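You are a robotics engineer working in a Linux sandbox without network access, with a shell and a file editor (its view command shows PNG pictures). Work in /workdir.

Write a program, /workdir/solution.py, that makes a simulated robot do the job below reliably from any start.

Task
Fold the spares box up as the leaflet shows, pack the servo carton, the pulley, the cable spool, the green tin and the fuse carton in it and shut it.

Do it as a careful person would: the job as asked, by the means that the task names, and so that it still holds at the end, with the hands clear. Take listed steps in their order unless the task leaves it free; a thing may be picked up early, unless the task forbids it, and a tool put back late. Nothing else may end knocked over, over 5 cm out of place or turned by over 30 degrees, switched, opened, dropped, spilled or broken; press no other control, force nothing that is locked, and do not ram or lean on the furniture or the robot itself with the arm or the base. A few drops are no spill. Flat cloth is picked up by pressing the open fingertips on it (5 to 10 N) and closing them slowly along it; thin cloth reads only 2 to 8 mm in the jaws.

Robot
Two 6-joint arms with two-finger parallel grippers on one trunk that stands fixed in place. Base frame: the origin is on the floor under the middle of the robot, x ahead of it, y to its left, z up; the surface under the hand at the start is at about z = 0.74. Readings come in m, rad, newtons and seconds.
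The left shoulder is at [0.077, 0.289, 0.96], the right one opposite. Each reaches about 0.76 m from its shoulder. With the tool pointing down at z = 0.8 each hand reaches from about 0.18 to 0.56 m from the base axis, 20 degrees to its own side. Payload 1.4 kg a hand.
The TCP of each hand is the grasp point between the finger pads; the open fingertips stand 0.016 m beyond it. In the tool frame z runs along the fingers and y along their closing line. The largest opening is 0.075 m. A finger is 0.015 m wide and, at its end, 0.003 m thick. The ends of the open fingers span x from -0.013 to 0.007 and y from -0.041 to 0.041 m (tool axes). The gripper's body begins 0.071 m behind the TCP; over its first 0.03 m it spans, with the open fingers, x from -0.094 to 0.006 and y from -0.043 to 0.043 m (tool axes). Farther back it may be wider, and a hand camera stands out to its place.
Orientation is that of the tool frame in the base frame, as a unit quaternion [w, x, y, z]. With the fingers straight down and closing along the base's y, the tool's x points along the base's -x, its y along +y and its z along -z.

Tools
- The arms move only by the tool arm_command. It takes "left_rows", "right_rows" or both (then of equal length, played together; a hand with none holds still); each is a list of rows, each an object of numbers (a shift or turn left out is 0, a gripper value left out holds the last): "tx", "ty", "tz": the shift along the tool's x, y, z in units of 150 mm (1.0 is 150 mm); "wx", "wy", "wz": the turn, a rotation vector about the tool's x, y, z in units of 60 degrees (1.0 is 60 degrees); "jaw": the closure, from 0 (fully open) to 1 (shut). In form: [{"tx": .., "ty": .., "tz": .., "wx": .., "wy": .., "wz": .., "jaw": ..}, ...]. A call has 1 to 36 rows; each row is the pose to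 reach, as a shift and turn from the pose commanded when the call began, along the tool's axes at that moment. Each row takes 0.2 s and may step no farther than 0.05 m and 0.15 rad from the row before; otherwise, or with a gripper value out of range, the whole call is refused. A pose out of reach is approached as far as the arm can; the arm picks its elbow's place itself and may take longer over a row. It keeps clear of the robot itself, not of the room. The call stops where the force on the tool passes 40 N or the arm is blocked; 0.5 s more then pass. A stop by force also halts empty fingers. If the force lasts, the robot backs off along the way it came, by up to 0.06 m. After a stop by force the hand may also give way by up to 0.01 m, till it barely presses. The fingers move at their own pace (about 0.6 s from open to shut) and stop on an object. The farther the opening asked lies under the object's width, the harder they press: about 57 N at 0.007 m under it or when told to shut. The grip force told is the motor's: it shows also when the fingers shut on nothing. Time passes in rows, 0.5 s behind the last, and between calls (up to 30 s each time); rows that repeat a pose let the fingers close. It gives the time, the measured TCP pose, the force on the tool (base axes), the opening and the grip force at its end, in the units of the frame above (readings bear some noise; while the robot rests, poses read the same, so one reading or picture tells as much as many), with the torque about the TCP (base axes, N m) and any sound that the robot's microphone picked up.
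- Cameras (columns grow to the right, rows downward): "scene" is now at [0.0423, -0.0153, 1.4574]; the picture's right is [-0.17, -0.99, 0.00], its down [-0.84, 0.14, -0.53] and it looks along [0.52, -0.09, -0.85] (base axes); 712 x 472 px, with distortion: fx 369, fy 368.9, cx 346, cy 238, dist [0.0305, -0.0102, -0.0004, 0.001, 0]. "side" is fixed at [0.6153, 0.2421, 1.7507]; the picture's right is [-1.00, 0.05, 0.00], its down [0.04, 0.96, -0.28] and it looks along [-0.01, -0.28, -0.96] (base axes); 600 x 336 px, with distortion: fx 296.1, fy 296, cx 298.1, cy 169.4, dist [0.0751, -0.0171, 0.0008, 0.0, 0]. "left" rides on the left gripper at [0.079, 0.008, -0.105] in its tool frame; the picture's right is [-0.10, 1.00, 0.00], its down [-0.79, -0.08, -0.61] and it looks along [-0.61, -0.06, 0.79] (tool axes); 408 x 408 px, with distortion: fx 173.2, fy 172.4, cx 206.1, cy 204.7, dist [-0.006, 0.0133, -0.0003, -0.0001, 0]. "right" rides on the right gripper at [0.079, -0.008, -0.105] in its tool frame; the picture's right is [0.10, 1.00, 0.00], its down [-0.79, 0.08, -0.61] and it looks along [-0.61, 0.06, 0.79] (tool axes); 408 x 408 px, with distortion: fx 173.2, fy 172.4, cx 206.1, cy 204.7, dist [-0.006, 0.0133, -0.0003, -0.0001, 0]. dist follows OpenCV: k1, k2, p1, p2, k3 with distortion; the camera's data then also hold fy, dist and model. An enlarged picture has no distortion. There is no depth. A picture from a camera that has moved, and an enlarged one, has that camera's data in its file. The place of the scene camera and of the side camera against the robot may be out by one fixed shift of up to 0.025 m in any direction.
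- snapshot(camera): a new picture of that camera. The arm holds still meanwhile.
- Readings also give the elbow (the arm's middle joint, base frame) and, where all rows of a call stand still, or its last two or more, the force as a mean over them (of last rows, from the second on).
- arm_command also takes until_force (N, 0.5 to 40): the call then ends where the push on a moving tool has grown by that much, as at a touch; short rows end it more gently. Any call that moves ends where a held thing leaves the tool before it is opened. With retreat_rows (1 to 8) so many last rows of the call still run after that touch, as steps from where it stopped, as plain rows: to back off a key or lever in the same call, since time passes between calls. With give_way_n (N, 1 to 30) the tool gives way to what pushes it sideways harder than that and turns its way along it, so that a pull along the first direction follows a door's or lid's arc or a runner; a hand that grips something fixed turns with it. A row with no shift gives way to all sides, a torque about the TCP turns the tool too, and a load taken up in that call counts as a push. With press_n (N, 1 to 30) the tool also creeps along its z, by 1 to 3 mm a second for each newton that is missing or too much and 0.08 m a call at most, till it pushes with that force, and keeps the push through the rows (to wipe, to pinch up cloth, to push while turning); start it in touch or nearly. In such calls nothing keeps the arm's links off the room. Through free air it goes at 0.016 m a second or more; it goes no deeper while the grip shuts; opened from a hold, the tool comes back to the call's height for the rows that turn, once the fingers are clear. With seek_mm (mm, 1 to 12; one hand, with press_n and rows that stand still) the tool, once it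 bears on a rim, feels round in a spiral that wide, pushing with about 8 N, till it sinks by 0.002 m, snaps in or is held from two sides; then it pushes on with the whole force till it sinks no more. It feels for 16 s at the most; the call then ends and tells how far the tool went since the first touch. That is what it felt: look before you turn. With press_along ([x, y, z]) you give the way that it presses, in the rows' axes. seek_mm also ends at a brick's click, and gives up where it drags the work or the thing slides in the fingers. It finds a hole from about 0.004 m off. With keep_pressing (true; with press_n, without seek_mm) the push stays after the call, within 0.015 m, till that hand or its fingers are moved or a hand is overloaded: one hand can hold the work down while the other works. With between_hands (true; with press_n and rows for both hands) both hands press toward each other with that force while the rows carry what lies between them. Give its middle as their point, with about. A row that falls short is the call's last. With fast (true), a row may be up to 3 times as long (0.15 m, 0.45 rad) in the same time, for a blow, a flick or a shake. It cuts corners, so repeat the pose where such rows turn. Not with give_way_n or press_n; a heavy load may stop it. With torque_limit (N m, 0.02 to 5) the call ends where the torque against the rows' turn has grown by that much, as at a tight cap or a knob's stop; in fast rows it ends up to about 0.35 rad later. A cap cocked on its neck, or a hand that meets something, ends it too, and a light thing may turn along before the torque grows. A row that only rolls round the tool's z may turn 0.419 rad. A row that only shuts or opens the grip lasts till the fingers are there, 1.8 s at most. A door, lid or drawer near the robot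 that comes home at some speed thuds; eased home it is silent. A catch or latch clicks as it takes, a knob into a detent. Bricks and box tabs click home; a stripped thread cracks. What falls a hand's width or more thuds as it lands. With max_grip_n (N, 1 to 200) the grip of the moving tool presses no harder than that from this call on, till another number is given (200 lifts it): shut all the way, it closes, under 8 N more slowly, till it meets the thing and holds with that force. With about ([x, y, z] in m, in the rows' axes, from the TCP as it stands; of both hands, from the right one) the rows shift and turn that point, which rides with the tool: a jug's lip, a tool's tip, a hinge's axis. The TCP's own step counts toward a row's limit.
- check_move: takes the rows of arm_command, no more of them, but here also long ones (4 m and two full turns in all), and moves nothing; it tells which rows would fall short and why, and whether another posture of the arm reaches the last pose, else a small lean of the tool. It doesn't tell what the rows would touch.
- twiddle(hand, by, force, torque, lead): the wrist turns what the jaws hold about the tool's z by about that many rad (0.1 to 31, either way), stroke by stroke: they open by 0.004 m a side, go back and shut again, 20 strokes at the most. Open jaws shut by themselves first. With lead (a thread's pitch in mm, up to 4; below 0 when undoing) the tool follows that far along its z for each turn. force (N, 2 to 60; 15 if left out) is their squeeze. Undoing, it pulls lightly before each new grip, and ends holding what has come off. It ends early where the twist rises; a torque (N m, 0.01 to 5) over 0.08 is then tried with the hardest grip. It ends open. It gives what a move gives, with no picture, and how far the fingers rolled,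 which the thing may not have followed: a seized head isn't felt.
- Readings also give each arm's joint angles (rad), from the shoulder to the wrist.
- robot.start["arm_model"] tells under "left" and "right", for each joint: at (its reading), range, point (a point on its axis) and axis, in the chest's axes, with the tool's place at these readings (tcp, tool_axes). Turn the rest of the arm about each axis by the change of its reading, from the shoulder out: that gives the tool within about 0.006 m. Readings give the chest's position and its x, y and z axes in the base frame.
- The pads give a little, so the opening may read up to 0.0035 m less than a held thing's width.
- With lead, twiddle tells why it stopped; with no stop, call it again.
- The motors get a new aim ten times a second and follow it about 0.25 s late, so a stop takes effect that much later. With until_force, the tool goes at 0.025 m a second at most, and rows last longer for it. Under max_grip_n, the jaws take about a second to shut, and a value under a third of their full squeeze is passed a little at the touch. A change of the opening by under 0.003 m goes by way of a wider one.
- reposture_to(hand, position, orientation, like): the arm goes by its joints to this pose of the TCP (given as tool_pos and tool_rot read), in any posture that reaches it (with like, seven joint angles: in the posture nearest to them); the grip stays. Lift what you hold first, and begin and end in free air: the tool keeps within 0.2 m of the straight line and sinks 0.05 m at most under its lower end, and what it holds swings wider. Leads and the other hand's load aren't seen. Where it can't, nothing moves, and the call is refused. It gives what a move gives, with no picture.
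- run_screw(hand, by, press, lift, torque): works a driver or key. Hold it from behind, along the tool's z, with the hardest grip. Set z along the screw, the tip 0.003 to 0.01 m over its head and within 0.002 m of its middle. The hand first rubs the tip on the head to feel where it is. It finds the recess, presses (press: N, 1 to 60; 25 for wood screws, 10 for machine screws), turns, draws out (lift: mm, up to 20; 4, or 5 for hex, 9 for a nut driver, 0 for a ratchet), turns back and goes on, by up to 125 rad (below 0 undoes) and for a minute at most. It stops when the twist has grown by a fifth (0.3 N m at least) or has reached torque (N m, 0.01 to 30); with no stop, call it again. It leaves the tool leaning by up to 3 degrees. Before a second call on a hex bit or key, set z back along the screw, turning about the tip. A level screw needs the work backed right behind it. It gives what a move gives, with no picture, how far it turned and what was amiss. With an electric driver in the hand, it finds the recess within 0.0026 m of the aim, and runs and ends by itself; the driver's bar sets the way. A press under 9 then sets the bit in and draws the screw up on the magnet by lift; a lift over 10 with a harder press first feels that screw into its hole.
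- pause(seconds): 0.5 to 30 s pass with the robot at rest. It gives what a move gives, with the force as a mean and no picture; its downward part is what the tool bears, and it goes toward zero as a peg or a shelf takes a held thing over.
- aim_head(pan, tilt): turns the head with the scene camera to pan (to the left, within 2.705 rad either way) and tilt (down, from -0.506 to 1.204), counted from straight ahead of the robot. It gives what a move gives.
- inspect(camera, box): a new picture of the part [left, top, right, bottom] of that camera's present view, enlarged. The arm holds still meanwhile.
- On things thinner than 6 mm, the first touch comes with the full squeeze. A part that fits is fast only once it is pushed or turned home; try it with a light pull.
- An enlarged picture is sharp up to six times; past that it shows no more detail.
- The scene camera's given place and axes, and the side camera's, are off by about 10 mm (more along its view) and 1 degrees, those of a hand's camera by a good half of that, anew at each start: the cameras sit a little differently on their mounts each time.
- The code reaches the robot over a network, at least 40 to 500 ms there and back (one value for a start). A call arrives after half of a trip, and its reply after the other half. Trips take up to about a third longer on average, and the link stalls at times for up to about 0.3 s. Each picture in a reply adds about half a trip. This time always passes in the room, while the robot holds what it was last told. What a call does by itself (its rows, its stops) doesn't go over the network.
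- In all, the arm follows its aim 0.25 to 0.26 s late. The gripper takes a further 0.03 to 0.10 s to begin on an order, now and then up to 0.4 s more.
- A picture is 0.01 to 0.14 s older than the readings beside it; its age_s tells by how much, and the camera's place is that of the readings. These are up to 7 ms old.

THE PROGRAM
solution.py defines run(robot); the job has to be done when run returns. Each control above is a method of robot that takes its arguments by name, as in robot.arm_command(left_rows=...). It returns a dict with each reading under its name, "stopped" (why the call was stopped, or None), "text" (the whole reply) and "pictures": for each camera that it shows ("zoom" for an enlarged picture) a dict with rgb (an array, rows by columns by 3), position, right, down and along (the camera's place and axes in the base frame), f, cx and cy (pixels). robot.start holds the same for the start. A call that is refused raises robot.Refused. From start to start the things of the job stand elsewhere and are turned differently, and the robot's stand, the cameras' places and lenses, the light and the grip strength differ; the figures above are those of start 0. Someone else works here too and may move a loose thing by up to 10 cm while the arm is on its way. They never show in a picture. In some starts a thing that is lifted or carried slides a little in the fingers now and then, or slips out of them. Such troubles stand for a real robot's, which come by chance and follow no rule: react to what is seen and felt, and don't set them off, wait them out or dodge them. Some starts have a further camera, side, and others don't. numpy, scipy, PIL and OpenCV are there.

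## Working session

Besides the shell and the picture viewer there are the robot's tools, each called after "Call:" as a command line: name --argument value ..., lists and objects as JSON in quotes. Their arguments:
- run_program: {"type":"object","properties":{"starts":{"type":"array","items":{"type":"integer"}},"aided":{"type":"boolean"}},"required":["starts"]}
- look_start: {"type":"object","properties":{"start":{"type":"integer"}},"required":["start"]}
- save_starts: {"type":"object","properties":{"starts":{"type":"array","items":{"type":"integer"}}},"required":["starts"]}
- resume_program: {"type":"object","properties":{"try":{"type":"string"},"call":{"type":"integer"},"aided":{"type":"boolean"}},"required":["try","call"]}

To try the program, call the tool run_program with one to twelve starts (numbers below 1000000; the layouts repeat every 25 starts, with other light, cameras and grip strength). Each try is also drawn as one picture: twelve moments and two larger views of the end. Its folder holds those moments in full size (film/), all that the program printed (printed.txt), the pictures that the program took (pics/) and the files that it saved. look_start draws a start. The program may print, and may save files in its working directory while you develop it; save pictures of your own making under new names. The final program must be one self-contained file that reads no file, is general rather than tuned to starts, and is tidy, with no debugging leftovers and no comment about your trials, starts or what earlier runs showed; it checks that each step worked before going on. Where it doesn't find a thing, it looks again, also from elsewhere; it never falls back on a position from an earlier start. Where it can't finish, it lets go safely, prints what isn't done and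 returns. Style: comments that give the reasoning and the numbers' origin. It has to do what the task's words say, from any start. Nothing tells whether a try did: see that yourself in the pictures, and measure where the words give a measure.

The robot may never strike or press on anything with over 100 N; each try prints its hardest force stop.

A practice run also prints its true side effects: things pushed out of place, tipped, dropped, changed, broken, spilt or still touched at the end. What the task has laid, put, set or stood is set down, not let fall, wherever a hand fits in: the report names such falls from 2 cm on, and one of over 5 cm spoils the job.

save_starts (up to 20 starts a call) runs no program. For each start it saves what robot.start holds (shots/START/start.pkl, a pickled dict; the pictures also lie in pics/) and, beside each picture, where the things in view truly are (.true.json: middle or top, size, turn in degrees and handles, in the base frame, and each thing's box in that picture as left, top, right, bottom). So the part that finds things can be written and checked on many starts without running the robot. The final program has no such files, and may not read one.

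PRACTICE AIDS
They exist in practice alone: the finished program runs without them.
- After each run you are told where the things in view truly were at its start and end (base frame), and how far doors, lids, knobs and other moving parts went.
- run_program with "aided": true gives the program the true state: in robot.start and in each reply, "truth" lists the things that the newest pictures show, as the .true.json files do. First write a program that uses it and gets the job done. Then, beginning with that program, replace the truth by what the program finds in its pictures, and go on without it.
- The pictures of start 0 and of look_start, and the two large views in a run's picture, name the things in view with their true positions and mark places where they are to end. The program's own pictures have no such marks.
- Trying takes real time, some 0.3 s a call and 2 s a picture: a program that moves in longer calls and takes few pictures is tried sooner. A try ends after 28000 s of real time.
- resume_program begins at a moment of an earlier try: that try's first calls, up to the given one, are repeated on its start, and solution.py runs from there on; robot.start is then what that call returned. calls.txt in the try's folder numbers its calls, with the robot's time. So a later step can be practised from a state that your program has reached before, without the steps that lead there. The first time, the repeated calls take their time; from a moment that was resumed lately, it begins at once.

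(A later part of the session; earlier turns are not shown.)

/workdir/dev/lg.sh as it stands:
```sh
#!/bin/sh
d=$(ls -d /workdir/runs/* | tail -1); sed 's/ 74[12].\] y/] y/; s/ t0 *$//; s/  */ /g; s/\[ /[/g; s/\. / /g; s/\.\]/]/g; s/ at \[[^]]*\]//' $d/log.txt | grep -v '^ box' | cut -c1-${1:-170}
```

```bash
/workdir/dev/lg.sh 150
```

```text
right side left 0 -1 0 19.666114360970823
 fit left 606 1.0 {'right side': (0, 1.1)}
46 grip 68 t83 lag [-3.5 -1 1.3] 0deg w64.7 g15 F [0 0 22] box[343 109] y-84
47 stroke 67 t86 lag [0.3 0 3.6] 1deg w62.0 g10 F [2 0 23] rs=30 box[343 109] y-84
47 bent t86 lag [0.3 0 3.6] 1deg w62.0 g10 F [2 0 23] rs=30 box[343 109] y-84
 fit left 601 0.99 {'right side': (8, 1.1)}
52 grip 68 t93 lag [-1.9 -0.8 1.2] 1deg w66.5 g7 F [1 1 23] rs=9 box[343 107] y-84
53 stroke 62 t94 lag [2.8 1.5 4.2] 1deg w57.7 g6 F [1 0 22] rs=57 box[343 107] y-84
53 bent t94 lag [2.8 1.5 4.2] 1deg w57.7 g6 F [1 0 22] rs=57 box[343 107] y-84
 fit left 542 1.0 {'right side': (23, 1.0)}
58 grip 68 t102 lag [-3.5 -2.2 1.3] 1deg w62.4 g10 F [-1 0 23] rs=25 box[343 107] y-84
59 stroke 56 t104 lag [-1 1.5 5.6] 1deg w44.4 g5 F [2 1 21] rs=74 box[343 111] y-84
60 bent t107 lag [-13.8 0.7 -1.2] 2deg w38.8 g8 F [7 -1 19] rs=72 box[343 115] y-84
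 fit left 501 0.99 {'right side': (37, 0.7)}
65 grip 66 t114 lag [-1.4 0.2 1.1] 1deg w62.1 g1 F [1 1 23] rs=38 box[342 123] y-84
66 stroke 42 t116 lag [3.4 3.1 5.1] 1deg w33.2 g0 F [2 -1 22] rs=105 box[342 122] y-84
69 bent t133 lag [-0.9 3.7 5 ] 1deg w16.7 g0 F [4 0 21] rs=136 rbe=-4 rfe=-4 box[342 122] y-84
 fit left 412 0.96 {'right side': (78, 0.5)}
left side left 0 1 0 19.66611436097105
 fit left 626 0.99 {'right side': (75, 1.0), 'left side': (-1, 1.1)}
76 grip 68 t144 lag [4.3 -0.1 -1.4] 1deg w67.5 g14 F [1 0 25] box[342 129] y-84
77 stroke 67 t146 lag [1 -0.1 0.1] 0deg w65.0 g10 F [-1 0 23] ls=30 box[342 129] y-84
77 bent t146 lag [1 -0.1 0.1] 0deg w65.0 g10 F [-1 0 23] ls=30 box[342 129] y-84
 fit left 605 0.99 {'right side': (75, 1.0), 'left side': (8, 1.0)}
82 grip 68 t154 lag [5.4 -0.9 -1.3] 1deg w69.8 g6 F [0 0 24] ls=9 box[341 131] y-84
83 stroke 62 t154 lag [0 0 0] 0deg w65.4 g0 F [0 1 1] ls=10 box[341 129] y-84 t0 stopped in row 1 (left hand): the force on the tool passed its limit 
83 bent t154 lag [0 0 0] 0deg w65.4 g0 F [0 1 1] ls=10 box[341 129] y-84 t0 stopped in row 1 (left hand): the force on the tool passed its limit a
 fit left 627 0.99 {'right side': (74, 1.2), 'left side': (10, 1.0)}
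88 bent t161 lag [0 0 0] 0deg w71.7 g0 F [0 0 0] ls=12 box[341 129] y-84 t0 stopped in row 2 (left hand): the force on the tool passed its limit a
 fit left 609 1.0 {'right side': (75, 1.1), 'left side': (10, 1.0)}
93 grip 68 t168 lag [6.7 -3 -1.2] 2deg w72.2 g6 F [0 0 28] ls=12 box[341 130] y-84
94 stroke 61 t170 lag [1.1 -2.9 1.5] 1deg w58.4 g8 F [-1 0 26] ls=49 box[341 130] y-84
94 bent t170 lag [1.1 -2.9 1.5] 1deg w58.4 g8 F [-1 0 26] ls=49 box[341 130] y-84
 fit left 630 0.99 {'right side': (75, 1.0), 'left side': (18, 0.8)}
99 grip 68 t177 lag [5.7 -3.3 -1.1] 2deg w69.6 g7 F [1 0 27] ls=20 box[341 130] y-84
100 stroke 58 t179 lag [1.4 -3.1 1 ] 1deg w55.6 g7 F [0 -2 25] ls=62 box[341 130] y-84
101 bent t181 lag [15.5 -3.1 -6.7] 3deg w51.1 g7 F [-3 -1 29] ls=60 box[342 127] y-84
 fit left 603 0.99 {'right side': (75, 1.2), 'left side': (29, 0.7)}
106 grip 68 t188 lag [4.8 -2.9 -0.9] 1deg w66.4 g6 F [0 0 28] ls=30 box[342 128] y-84
107 stroke 52 t190 lag [1.2 -3.1 2 ] 1deg w45.8 g2 F [3 -1 25] ls=86 box[342 129] y-84
110 bent t206 lag [2.4 -2.9 3.8] 0deg w16.6 g0 F [0 -1 25] ls=136 lbe=-3 lfe=-3 rs=79 box[342 129] y-84
 fit left 390 0.97 {'right side': (75, 1.0), 'left side': (79, 0.4)}
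slide left left side 25.0 0.0
 fit left 543 0.86 {'right side': (77, 0.8), 'left side': (79, 0.4)}
117 gripped t219 lag [3.9 -1.3 4.1] 1deg w2.1 g52 F [0 0 0] ls=91 lbe=-1 lfe=-1 box[341 131] y-84
118 slid t223 lag [5.3 -2.3 5.1] 1deg w2.1 g52 F [0 0 0] ls=91 lbe=-1 lfe=-1 box[384 6] y-95
 fit left 548 0.97 {'right side': (77, 0.7), 'left side': (79, 0.4)}
121 left t226 lag [4.1 -0.1 10.2] 1deg w39.9 g0 F [0 1 -1] ls=81 lbe=-1 lfe=-1 rs=79 box[383 6] y-95
saved sides after call 121
right front ear right 25.0 7.0 25.0 1.6
 fit right 384 0.96 {'right side': (78, 6.0), 'left side': (78, 4.0)}
126 bent t240 lag [-39.7 42.3 -0.8] 11deg w0.0 g40 F [3 -9 10] rfe=16 ls=81 lbe=-1 rs=97 lfe=-1 iw=1 box[388 7] y-93
128 held t253 lag [-39.9 40.5 -0.8] 11deg w0.0 g40 F [3 -8 9] rfe=17 ls=81 lbe=-1 rs=97 lfe=-1 iw=1 box[389 7] y-93
 fit right 384 0.96 {'right side': (78, 6.0), 'left side': (85, 1.9), 'right front ear': (80, 15.0)}
130 left t256 lag [-1.5 -0.7 2.5] 1deg w0.0 g40 F [0 0 -1] ls=81 rfe=4 lbe=-1 lfe=-1 rs=79 iw=1 box[388 8] y-94
left front ear left 24.93424972251387 1.6 25.0 2.8000000000000003
 fit left 72 0.62 {'right side': (67, 0.8), 'left side': (79, 6.0), 'right front ear': (80, 6.0)}
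137 bent t275 lag [11.7 -2.9 5.5] 3deg w0.0 g27 F [0 -1 1] lfe=151 ls=74 rs=79 rbe=-1 iw=1 rfe=4 box[388 8] y-94
139 held t288 lag [11.9 -3.7 5.1] 3deg w0.0 g27 F [0 -1 0] lfe=152 ls=74 rs=79 rbe=-1 iw=1 rfe=4 box[388 8] y-94
 fit left 497 0.92 {'right side': (74, 4.6), 'left side': (72, 0.4), 'right front ear': (77, 5.7), 'left front ear': (80, 9.2)}
141 left t291 lag [5.5 -1.6 10 ] 2deg w0.0 g26 F [0 1 0] rs=79 lfe=91 rbe=-1 ls=74 rfe=4 iw=1 box[388 8] y-94
right back ear right 25.0 0.8 25.0 0.75
 fit right 499 0.99 {'right side': (78, 0.2), 'left side': (70, 4.7), 'right front ear': (80, 6.0), 'left front ear': (80, 6.0)}
148 bent t312 lag [-12.9 9.3 3.5] 3deg w0.0 g40 F [-1 2 0] rbe=154 rs=76 lfe=91 ls=74 iw=1 lbe=-1 box[388 9] y-94
150 held t325 lag [-12.9 9.8 3.7] 3deg w0.0 g40 F [-1 1 0] rbe=154 rs=76 lfe=91 ls=74 iw=1 lbe=-1 box[388 9] y-94
 fit right 570 0.95 {'right side': (74, 0.5), 'left side': (71, 1.1), 'right front ear': (80, 6.0), 'left front ear': (80, 6.0), 'right back ear': (81
152 left t328 lag [-0.1 1 5 ] 1deg w0.0 g40 F [0 -1 0] lfe=91 ls=74 rbe=92 iw=1 rs=75 box[388 9] y-94
left back ear left 25.0 0.4 25.0 1.5
 fit left 301 1.0 {'right side': (75, 1.9), 'left side': (79, 6.0), 'right front ear': (80, 6.0), 'left front ear': (80, 6.0), 'right back ear': (91, 
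159 bent t345 lag [15.2 8.1 7.9] 4deg w0.0 g27 F [3 4 0] lbe=159 ls=76 rs=75 rfe=4 rbe=92 lfe=91 box[388 9] y-94
161 held t358 lag [15.2 9 8.2] 4deg w0.0 g27 F [1 1 0] lbe=159 ls=76 rs=75 rfe=4 rbe=92 lfe=91 box[388 9] y-94
```

```bash
cd /workdir; ls dev runs; wc -l dev/*.py
```

```text
dev:
a.png
b.png
cal1.py
cal2.py
cal3.py
cal4.pkl
cal4.py
cal5.py
d0.py
dbg.py
e1.py
e2.py
e3.py
exp1.py
exp2.py
geo.py
kin.py
lg.sh
lib.py
lib_old.py
m0.png
m18.png
m9.png
mk.sh
mont.py
p1_geom.py
p2_box.py
p3_rig.py
p4_cal.py
p5_plan.py
p6_fold.py
rect.png
rect.py
summ.py
t1.py
t2.py
t3.py
t4.py
t5.py
t6.py
t7.py
t8.py
t9.py
t_ik.py
top.py
vis0.py

runs:
003_start9
004_start18
005_start18
006_start17
007_start14
007_start17
007_start7
008_start17
008_start7
009_start16
010_start16
011_start16
012_start16
013_start16
014_start16
015_start16
016_start16
017_start16
018_start16
019_start16
020_start16
021_start16
022_start16
023_start16
024_start16
025_start16
   14 dev/cal1.py
   40 dev/cal2.py
   13 dev/cal3.py
   31 dev/cal4.py
   38 dev/cal5.py
   64 dev/d0.py
   26 dev/dbg.py
   14 dev/e1.py
    7 dev/e2.py
   11 dev/e3.py
   36 dev/exp1.py
   28 dev/exp2.py
   18 dev/geo.py
   16 dev/kin.py
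  128 dev/lib.py
  128 dev/lib_old.py
   18 dev/mont.py
  222 dev/p1_geom.py
  250 dev/p2_box.py
  171 dev/p3_rig.py
  145 dev/p4_cal.py
   86 dev/p5_plan.py
  241 dev/p6_fold.py
   15 dev/rect.py
   11 dev/summ.py
   12 dev/t1.py
   18 dev/t2.py
   22 dev/t3.py
   16 dev/t4.py
    7 dev/t5.py
   18 dev/t6.py
   14 dev/t7.py
   17 dev/t8.py
   11 dev/t9.py
   11 dev/t_ik.py
   24 dev/top.py
   52 dev/vis0.py
 1993 total
```

```bash
cd /workdir/dev; cat p1_geom.py p2_box.py
```

```text
import itertools
import math

import cv2
import numpy as np
from scipy.ndimage import map_coordinates
from scipy.spatial import cKDTree
from scipy.spatial.distance import cdist

# ---------------------------------------------------------------- geometry
# Lengths are in mm throughout (the robot's metres are converted where they come in and go out),
# poses are 4x4 matrices, and angles are in degrees except for joint angles.

UP = np.array([0.0, 0.0, 1.0])
TABLE_Z = 740.0


class Failed(Exception):
    """A step that could not be done or could not be confirmed."""


def unit(v):
    v = np.asarray(v, float)
    return v / np.linalg.norm(v)


def cross(a, b):
    return np.array([a[1] * b[2] - a[2] * b[1], a[2] * b[0] - a[0] * b[2], a[0] * b[1] - a[1] * b[0]])


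def cos(deg):
    return math.cos(math.radians(deg))


def sin(deg):
    return math.sin(math.radians(deg))


def wrap(deg):
    return (deg + 180.0) % 360.0 - 180.0


def from_rotvec(w):
    return cv2.Rodrigues(np.asarray(w, float))[0]


def to_rotvec(R):
    w = np.array([R[2, 1] - R[1, 2], R[0, 2] - R[2, 0], R[1, 0] - R[0, 1]]) / 2
    s, c = np.linalg.norm(w), (np.trace(R) - 1) / 2
    if s > 1e-6:
        return w / s * math.atan2(s, c)
    return w if c > 0 else cv2.Rodrigues(np.ascontiguousarray(R))[0][:, 0]


def rot(axis, deg):
    return from_rotvec(unit(axis) * math.radians(deg))


def pose(p, R=None):
    T = np.eye(4)
    T[:3, 3] = p
    if R is not None:
        T[:3, :3] = R
    return T


def inverse(T):
    return pose(-T[:3, :3].T @ T[:3, 3], T[:3, :3].T)


def apply(T, p):
    return np.asarray(p, float) @ T[:3, :3].T + T[:3, 3]


def about(point, R):
    """The turn R about a point."""
    point = np.asarray(point, float)
    return pose(point - R @ point, R)


def nudge(x):
    """The pose for a shift x[:3] and a rotation vector x[3:]."""
    return pose(x[:3], from_rotvec(x[3:6]))


def gap(A, B):
    """The inverse of nudge: what leads from A to B, in A's axes."""
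    D = inverse(A) @ B
    return np.r_[D[:3, 3], to_rotvec(D[:3, :3])]


def blend(A, B, s):
    return A @ nudge(s * gap(A, B))


def axes(z, x):
    """The rotation whose z lies along z and whose x is as near to x as it can be."""
    z = unit(z)
    x = unit(np.asarray(x, float) - np.dot(x, z) * z)
    return np.column_stack([x, cross(z, x), z])


def on_table(x, y, yaw):
    return pose([x, y, TABLE_Z], rot(UP, yaw))


def yaw_of(T):
    return math.degrees(math.atan2(T[1, 0], T[0, 0]))


# ---------------------------------------------------------------- the arms
# Link lengths and joint ranges are those of robot.start["arm_model"], brought to the posture with
# the upper arm upright and the forearm and tool level. "Tool pose" below always means the frame
# of the TCP moved out to the middle of the fingers' flat ends, since the tips do all the work.

SIDE = {'left': 1.0, 'right': -1.0}
TIP = np.array([2.0, 0.0, 16.0])
UPPER, FORE, FORE_SKEW = 264.0, math.hypot(245, 60), math.atan2(60, 245)
WRIST = 74.0
REACH = np.array([44.0, 0.0, 166.2]) + TIP
LOW = np.array([-2.583, -1.536, 0.035, -1.536, 0.035, -2.059])
HIGH = np.array([3.019, 2.059, 3.054, 1.536, 3.107, 2.059])


def shoulder(hand):
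    return np.array([60.0, 300.0 * SIDE[hand], 960.0])


def chain(hand, q):
    """The tool pose for six joint angles, with a point on each joint's axis and that axis."""
    s = SIDE[hand]
    out = np.array([math.cos(q[0]), -s * math.sin(q[0]), 0.0])
    side = cross(UP, out)
    fore, pitch = q[1] + q[2] - FORE_SKEW, q[1] + q[2] + q[3] - math.pi / 2
    ahead = math.cos(pitch) * out - math.sin(pitch) * UP
    under = cross(side, ahead)
    p0 = shoulder(hand)
    p1 = p0 + 20.0 * out
    p2 = p1 + UPPER * (math.sin(q[1]) * out + math.cos(q[1]) * UP)
    p3 = p2 + FORE * (math.sin(fore) * out + math.cos(fore) * UP)
    p4 = p3 + WRIST * ahead
    z = math.sin(q[4]) * ahead - s * math.cos(q[4]) * side
    x = math.cos(q[5]) * under - s * math.sin(q[5]) * cross(z, under)
    R = np.column_stack([x, cross(z, x), z])
    return (pose(p4 + R @ REACH, R), np.array([p0, p1, p2, p3, p4, p4]),
            np.array([-s * UP, side, side, side, -s * under, -s * z]))


def joints_for(hand, T):
    """The elbow-up joint angles for a tool pose (ranges unchecked), or None if it is too far."""
    s = SIDE[hand]
    x, z = T[:3, 0], T[:3, 2]
    c = T[:3, 3] - T[:3, :3] @ REACH - shoulder(hand)
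    bearing = math.atan2(c[1], c[0])
    out = np.array([math.cos(bearing), math.sin(bearing), 0.0])
    yaw = math.asin(min(1.0, max(-1.0, z @ cross(UP, out))))
    pitch = math.atan2(-z[2], z @ out)
    r = math.hypot(c[0], c[1]) - 20.0 - WRIST * math.cos(pitch)
    h = c[2] + WRIST * math.sin(pitch)
    k = (r * r + h * h - UPPER ** 2 - FORE ** 2) / (2 * UPPER * FORE)
    if abs(k) > 1:
        return None
    bend = math.acos(k)
    q2 = math.atan2(r, h) - math.atan2(FORE * math.sin(bend), UPPER + FORE * k)
    q3 = bend + FORE_SKEW
    under = -math.sin(pitch) * out - math.cos(pitch) * UP
    roll = math.atan2(cross(under, x) @ z, under @ x)
    return np.array([-s * bearing, q2, q3, pitch - q2 - q3 + math.pi / 2, math.pi / 2 + s * yaw, -s * roll])


def slack(q):
    """How far (rad) the nearest joint is from its end; a nearly straight elbow counts as an end."""
    if q is None:
        return -1.0
    return float(min((q - LOW).min(), (HIGH - q).min(), q[2] - FORE_SKEW - 0.1))


class ArmModel:
    """What lies between an arm's joint readings and its true tool pose.

    x holds six joint offsets (rad), the shift and tilt of the arm's foot, and the shift and turn
    of the hand camera on its mount. SPREAD is how far each may be off, after the task's sheet.
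    """
    SPREAD = np.r_[0.025, 0.025, 0.025, 0.05, 0.05, 0.06, [2.0] * 3, 0.01, 0.01, 1e-4, [8.0] * 3, [0.012] * 3]
    # Rough masses (kg) of upper arm, forearm, wrist and gripper, and the give of each joint
    # (rad per N m), as fitted to hand-camera views.
    MASS = np.array([1.3, 1.0, 0.45, 0.4, 0.65])
    GIVE = np.radians([0.0, 0.06, 0.15, 0.2, 0.2, 0.0])

    def __init__(self, hand, mount):
        self.hand, self.mount, self.x = hand, mount, np.zeros(18)

    def sag(self, q):
        T, p, a = chain(self.hand, q)
        middles = np.array([(p[1] + p[2]) / 2, (p[2] + p[3]) / 2, (p[3] + p[4]) / 2,
                            apply(T, [-46, 0, -166]), apply(T, [-42, 0, -101])])
        torque = np.zeros(6)
        for i in range(1, 5):
            lever = self.MASS[i - 1:] @ (middles[i - 1:] - p[i])
            torque[i] = cross(lever, -0.00981 * UP) @ a[i]
        return self.GIVE * torque

    def foot(self, x):
        return pose(shoulder(self.hand)) @ nudge(x[6:12]) @ pose(-shoulder(self.hand))

    def tool(self, q, x=None):
        x = self.x if x is None else x
        return self.foot(x) @ chain(self.hand, q + x[:6] + self.sag(q))[0]

    def lens(self, x=None):
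        """The hand camera's pose in the tool's frame."""
        return self.mount @ nudge((self.x if x is None else x)[12:])

    def readings_for(self, T):
        q = joints_for(self.hand, inverse(self.foot(self.x)) @ T)
        return None if q is None else q - self.x[:6] - self.sag(q)

    def slack(self, T):
        """The slack of both the true joints and their readings, since each has to stay in range."""
        q = joints_for(self.hand, inverse(self.foot(self.x)) @ T)
        return -1.0 if q is None else min(slack(q), slack(q - self.x[:6]))


# ---------------------------------------------------------------- the box
# Box frame: origin on the table under the middle of the floor panel, x to the right, y towards the
# lid. Outlines and creases were measured on the flat blank; the card is 3 mm thick.

CARD = 3.0
HALF_W, HALF_D = 111.5, 76.5


def both_halves(half):
    return half + [(-x, y) for x, y in reversed(half)]


def panel_table():
    """name -> (parent, a point on the crease, direction away from the parent, outline)"""
    table = {
        'floor': (None, None, None, both_halves([(HALF_W, -HALF_D), (HALF_W, HALF_D)])),
        'front': ('floor', (0, -HALF_D), (0, -1), both_halves([(112.7, -121.6), (112.7, -80), (HALF_W, -HALF_D)])),
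        'top': ('front', (0, -121.6), (0, -1), both_halves([(108.5, -128.4), (108.5, -121.6)])),
        'inner': ('top', (0, -128.4), (0, -1),
                  both_halves([(44, -172), (45.5, -175), (76.5, -175), (78, -172), (105.8, -172), (108.5, -128.4)])),
        'back': ('floor', (0, HALF_D), (0, 1), both_halves([(HALF_W, HALF_D), (HALF_W, 121.7)])),
        'lid': ('back', (0, 121.7), (0, 1), both_halves([(107.7, 121.7), (107.7, 265)])),
        'flap': ('lid', (0, 265), (0, 1), both_halves([(101.5, 265), (90, 300.2)])),
    }
    right = {
        'side': ('floor', (HALF_W, 0), (1, 0), [(HALF_W, -73.3), (156.5, -73.3), (156.5, 73.3), (HALF_W, 73.3)]),
        'front ear': ('side', (0, -73.3), (0, -1),
                      [(114.5, -132.1), (144.3, -132.1), (154.6, -112.6), (154.6, -73.3), (114.5, -73.3)]),
        'back ear': ('side', (0, 73.3), (0, 1), [(114.7, 73.3), (154.5, 73.3), (154.5, 105.7), (144.3, 126), (114.7, 126)]),
        'wing': ('lid', (107.3, 0), (1, 0), [(107.3, 127.8), (114, 129.4), (122, 134.9), (130, 144), (137, 155),
                                             (143.5, 168.3), (143.5, 243.3), (107.3, 257.3)]),
    }
    for word, s in (('right ', 1), ('left ', -1)):
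        for name, (parent, point, away, outline) in right.items():
            table[word + name] = (word + parent if parent == 'side' else parent, (s * point[0], point[1]),
                                  (s * away[0], away[1]), [(s * x, y) for x, y in outline[::s]])
    return table


PANELS = panel_table()
SLOTS = [[(43.7, -72.2), (43.7, -67.9), (79.8, -67.9), (79.8, -72.2)],
         [(-79.8, -72.2), (-79.8, -67.9), (-43.7, -67.9), (-43.7, -72.2)]]


def mid_plane(points):
    points = np.asarray(points, float)
    return np.c_[points, np.full(len(points), CARD / 2)]


def panel_poses(angles):
    """Where each panel lies in the box frame when the creases stand at these angles (0 is flat)."""
    poses = {}
    for name, (parent, point, away, _) in PANELS.items():
        if parent is None:
            poses[name] = np.eye(4)
        else:
            poses[name] = poses[parent] @ about([*point, CARD / 2], rot([away[1], -away[0], 0], angles.get(name, 0.0)))
    return poses


def carried_by(name):
    """The panel and all that hang on it."""
    return [name] + [n for child, p in PANELS.items() if p[0] == name for n in carried_by(child)]


def edge_samples():
    """Points 1 mm apart on every panel's rim, with the rim's direction and the panel's number."""
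    points, along, owner = [], [], []
    for k, (name, panel) in enumerate(PANELS.items()):
        for outline in [panel[3]] + (SLOTS if name == 'floor' else []):
            corners = mid_plane(outline)
            for a, b in zip(corners, np.roll(corners, -1, axis=0)):
                n = max(1, round(np.linalg.norm(b - a)))
                points.append(a + ((np.arange(n) + 0.5) / n)[:, None] * (b - a))
                along.append(np.tile(unit(b - a), (n, 1)))
                owner += [k] * n
    return np.concatenate(points), np.concatenate(along), np.array(owner)


RIM, RIM_ALONG, RIM_OWNER = edge_samples()


# ---------------------------------------------------------------- pictures

class Picture:
    """A camera picture with its lens; 'flat' pixels are those of the same lens without distortion."""

    def __init__(self, data):
        self.rgb = data['rgb']
        self.size = self.rgb.shape[1::-1]
        self.f = np.array([data['f'], data.get('fy', data['f'])], float)
        self.centre = np.array([data['cx'], data['cy']], float)
        self.K = np.array([[self.f[0], 0, self.centre[0]], [0, self.f[1], self.centre[1]], [0, 0, 1]])
        self.dist = np.array(data.get('dist', np.zeros(5)), float)
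        u, _, v = np.linalg.svd(np.column_stack([data['right'], data['down'], data['along']]))
        self.told = pose(np.array(data['position']) * 1000, u @ v)
        self.found_rim = None

    def flat(self, X):
        """Flat pixels of points given in the camera's frame."""
        return X[..., :2] / np.maximum(X[..., 2:], 1.0) * self.f + self.centre

    def pixels(self, X):
        """True pixels of points given in the camera's frame."""
        p = X[..., :2] / np.maximum(X[..., 2:], 1.0)
        x, y = p[..., 0], p[..., 1]
        r2 = np.minimum(x * x + y * y, 3.0)
        k1, k2, p1, p2 = self.dist[:4]
        g = 1 + k1 * r2 + k2 * r2 * r2
        p = np.stack([x * g + 2 * p1 * x * y + p2 * (r2 + 2 * x * x), y * g + p1 * (r2 + 2 * y * y) + 2 * p2 * x * y], -1)
        return p * self.f + self.centre

    def flatten(self, uv):
        return cv2.undistortPoints(np.array(uv, float).reshape(-1, 1, 2), self.K, self.dist, P=self.K)[:, 0]

    def warmth(self):
        """+1 on card and -1 on the blue table, whatever the light; None if either isn't in view."""
        f = cv2.GaussianBlur(self.rgb.astype('f4'), (0, 0), 0.7)
        c = (f[..., 0] - f[..., 2]) / (f[..., 0] + f[..., 2] + 15)
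        warm, cold = c[c > 0.16], c[c < -0.05]
        if len(warm) < 200 or len(cold) < 30:
            return None
        hi, lo = np.median(warm), np.median(cold)
        return (c - (hi + lo) / 2) / ((hi - lo) / 2)

    def rim(self):
        """Flat pixels where card meets table, with normals that point to the table."""
        if self.found_rim is None:
            self.found_rim = np.zeros((0, 2)), np.zeros((0, 2))
            c = self.warmth()
            if c is not None:
                found = []
                for dy, dx in ((0, 1), (1, 0)):
                    a, b = c[:c.shape[0] - dy, :c.shape[1] - dx], c[dy:, dx:]
                    v, u = np.nonzero(a * b < 0)
                    s = a[v, u] / (a[v, u] - b[v, u])
                    found.append(np.c_[u + s * dx, v + s * dy])
                p = np.concatenate(found)
                n = -np.c_[sample(cv2.Sobel(c, cv2.CV_32F, 1, 0), p), sample(cv2.Sobel(c, cv2.CV_32F, 0, 1), p)]
                n /= np.linalg.norm(n, axis=1, keepdims=True) + 1e-9
                # The robot's greys lie between the two colours, so its outlines drop out here.
                ok = (sample(c, p - 2.5 * n) > 0.55) & (sample(c, p + 2.5 * n) < -0.55)
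                if ok.any():
                    self.found_rim = self.flatten(p[ok]), n[ok]
        return self.found_rim


def sample(image, uv):
    return map_coordinates(image, [uv[..., 1], uv[..., 0]], order=1, mode='nearest')


def clip_near(X, near=15.0):
    """The part of a polygon that lies in front of the camera."""
    out = []
    for a, b in zip(X, np.roll(X, -1, axis=0)):
        if a[2] >= near:
            out.append(a)
        if (a[2] >= near) != (b[2] >= near):
            out.append(a + (b - a) * (near - a[2]) / (b[2] - a[2]))
    return np.array(out)


def silhouette(picture, view, poses):
    """The box's shadow in flat pixels, at twice the size; view takes the box frame to the camera's."""
    mask = np.zeros((2 * picture.size[1], 2 * picture.size[0]), np.uint8)
    for name, panel in PANELS.items():
        for outline, value in [(panel[3], 1)] + ([(s, 0) for s in SLOTS] if name == 'floor' else []):
            X = clip_near(apply(view @ poses[name], mid_plane(outline)))
            if len(X) > 2:
                cv2.fillPoly(mask, [np.round(picture.flat(X) * 16).astype(np.int32)], value, shift=3)
    return mask


class Fit:
    """The result of fit_box: camera (in the box frame), angles, their covariance and the support."""

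    def __init__(self, camera, angles, free, cov, count, share):
        self.camera, self.angles, self.cov, self.count, self.share = camera, angles, cov, count, share
        self.doubt = {name: math.degrees(math.sqrt(cov[6 + i, 6 + i])) for i, name in enumerate(free)}


def fit_box(picture, camera, cov, angles=None, doubt=None, widest=8.0):
    """Lays the box model over the line where card meets table in a picture.

    camera is the guessed camera pose in the box frame and cov its covariance; angles are the
    guessed creases, of which those in doubt (name -> degrees) are fitted too. The search narrows
    from 'widest' pixels to half a pixel, with Cauchy weights against stray edges.
    """
    angles, doubt = dict(angles or {}), doubt or {}
    free, names = list(doubt), list(PANELS)
    n = 6 + len(free)
    prior = np.zeros((n, n))
    prior[:6, :6] = np.linalg.inv(cov)
    prior[6:, 6:] = np.diag([math.radians(doubt[k]) ** -2 for k in free])
    seen, seen_normal = picture.rim()
    guess, start = camera, [angles.get(k, 0.0) for k in free]
    information, count, share = prior, 0, 0.0
    scales = [s for s in (20, 14, 10, 7, 5, 3.5, 2.5, 1.7, 1.2, 0.8, 0.6, 0.5) if s <= widest]
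    for scale in scales if len(seen) >= 20 else []:
        view, poses = inverse(camera), panel_poses(angles)
        frames = np.array([view @ poses[k] for k in names])[RIM_OWNER]
        X = np.einsum('nij,nj->ni', frames[:, :3, :3], RIM) + frames[:, :3, 3]
        along, face = np.einsum('nij,nj->ni', frames[:, :3, :3], RIM_ALONG), frames[:, :3, 2]
        uv = picture.flat(X)
        normal = (picture.flat(X + along) - uv)[:, ::-1] * [1, -1]
        normal /= np.linalg.norm(normal, axis=1, keepdims=True) + 1e-9
        mask = silhouette(picture, view, poses)
        ahead, behind = (sample(mask, 2 * (uv + k * normal)) > 0 for k in (1.1, -1.1))
        normal[ahead] *= -1
        keep = np.nonzero((ahead != behind) & (X[:, 2] > 20) & (uv > -2).all(1) & (uv < np.add(picture.size, 2)).all(1))[0]
        if len(keep) < 20:
            break
        # A cut edge that faces the camera shows dark, and the colour changes in its middle;
        # elsewhere the rim is that of the card's near face.
        hidden_cut = (np.cross(along, face) * X).sum(1) > 0
        X = X - (hidden_cut * np.sign((face * X).sum(1)) * CARD / 2)[:, None] * face
        uv = picture.flat(X)
        turn_cost = 4.0 + 3.0 * scale
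        distance, i = cKDTree(np.c_[uv[keep], normal[keep] * turn_cost]).query(np.c_[seen, seen_normal * turn_cost])
        ok = distance < 4 * scale + 3
        i = keep[i[ok]]
        error = ((uv[i] - seen[ok]) * normal[i]).sum(1)
        pull = normal[i] * picture.f / X[i, 2:]
        pull = np.c_[pull, -(pull * X[i, :2]).sum(1) / X[i, 2]]
        J = np.zeros((len(i), n))
        J[:, :3], J[:, 3:6] = -pull, np.cross(pull, X[i])
        for j, name in enumerate(free):
            parent, point, away, _ = PANELS[name]
            T = view @ poses[parent]
            swing = np.cross(T[:3, :3] @ [away[1], -away[0], 0], X[i] - apply(T, [*point, CARD / 2]))
            J[:, 6 + j] = (swing * pull).sum(1) * np.isin(RIM_OWNER[i], [names.index(k) for k in carried_by(name)])
        off = np.r_[gap(guess, camera), np.radians([angles.get(k, 0.0) - a for k, a in zip(free, start)])]
        step = np.zeros(n)
        for _ in range(4):
            # Neighbouring pixels err alike, so about four of them count as one.
            weight = 1 / (scale ** 2 + (error + J @ step) ** 2) / 4
            information = J.T @ (weight[:, None] * J) + prior
            step = -np.linalg.solve(information, J.T @ (weight * error) + prior @ off)
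        camera = camera @ nudge(step)
        for j, name in enumerate(free):
            angles[name] = angles.get(name, 0.0) + math.degrees(step[6 + j])
        count = int((np.abs(error + J @ step) < 1.0).sum())
        share = count / len(seen)
    return Fit(camera, angles, free, np.linalg.inv(information), count, share)


def spread(mm, deg):
    return np.diag([mm ** 2] * 3 + [math.radians(deg) ** 2] * 3)
```

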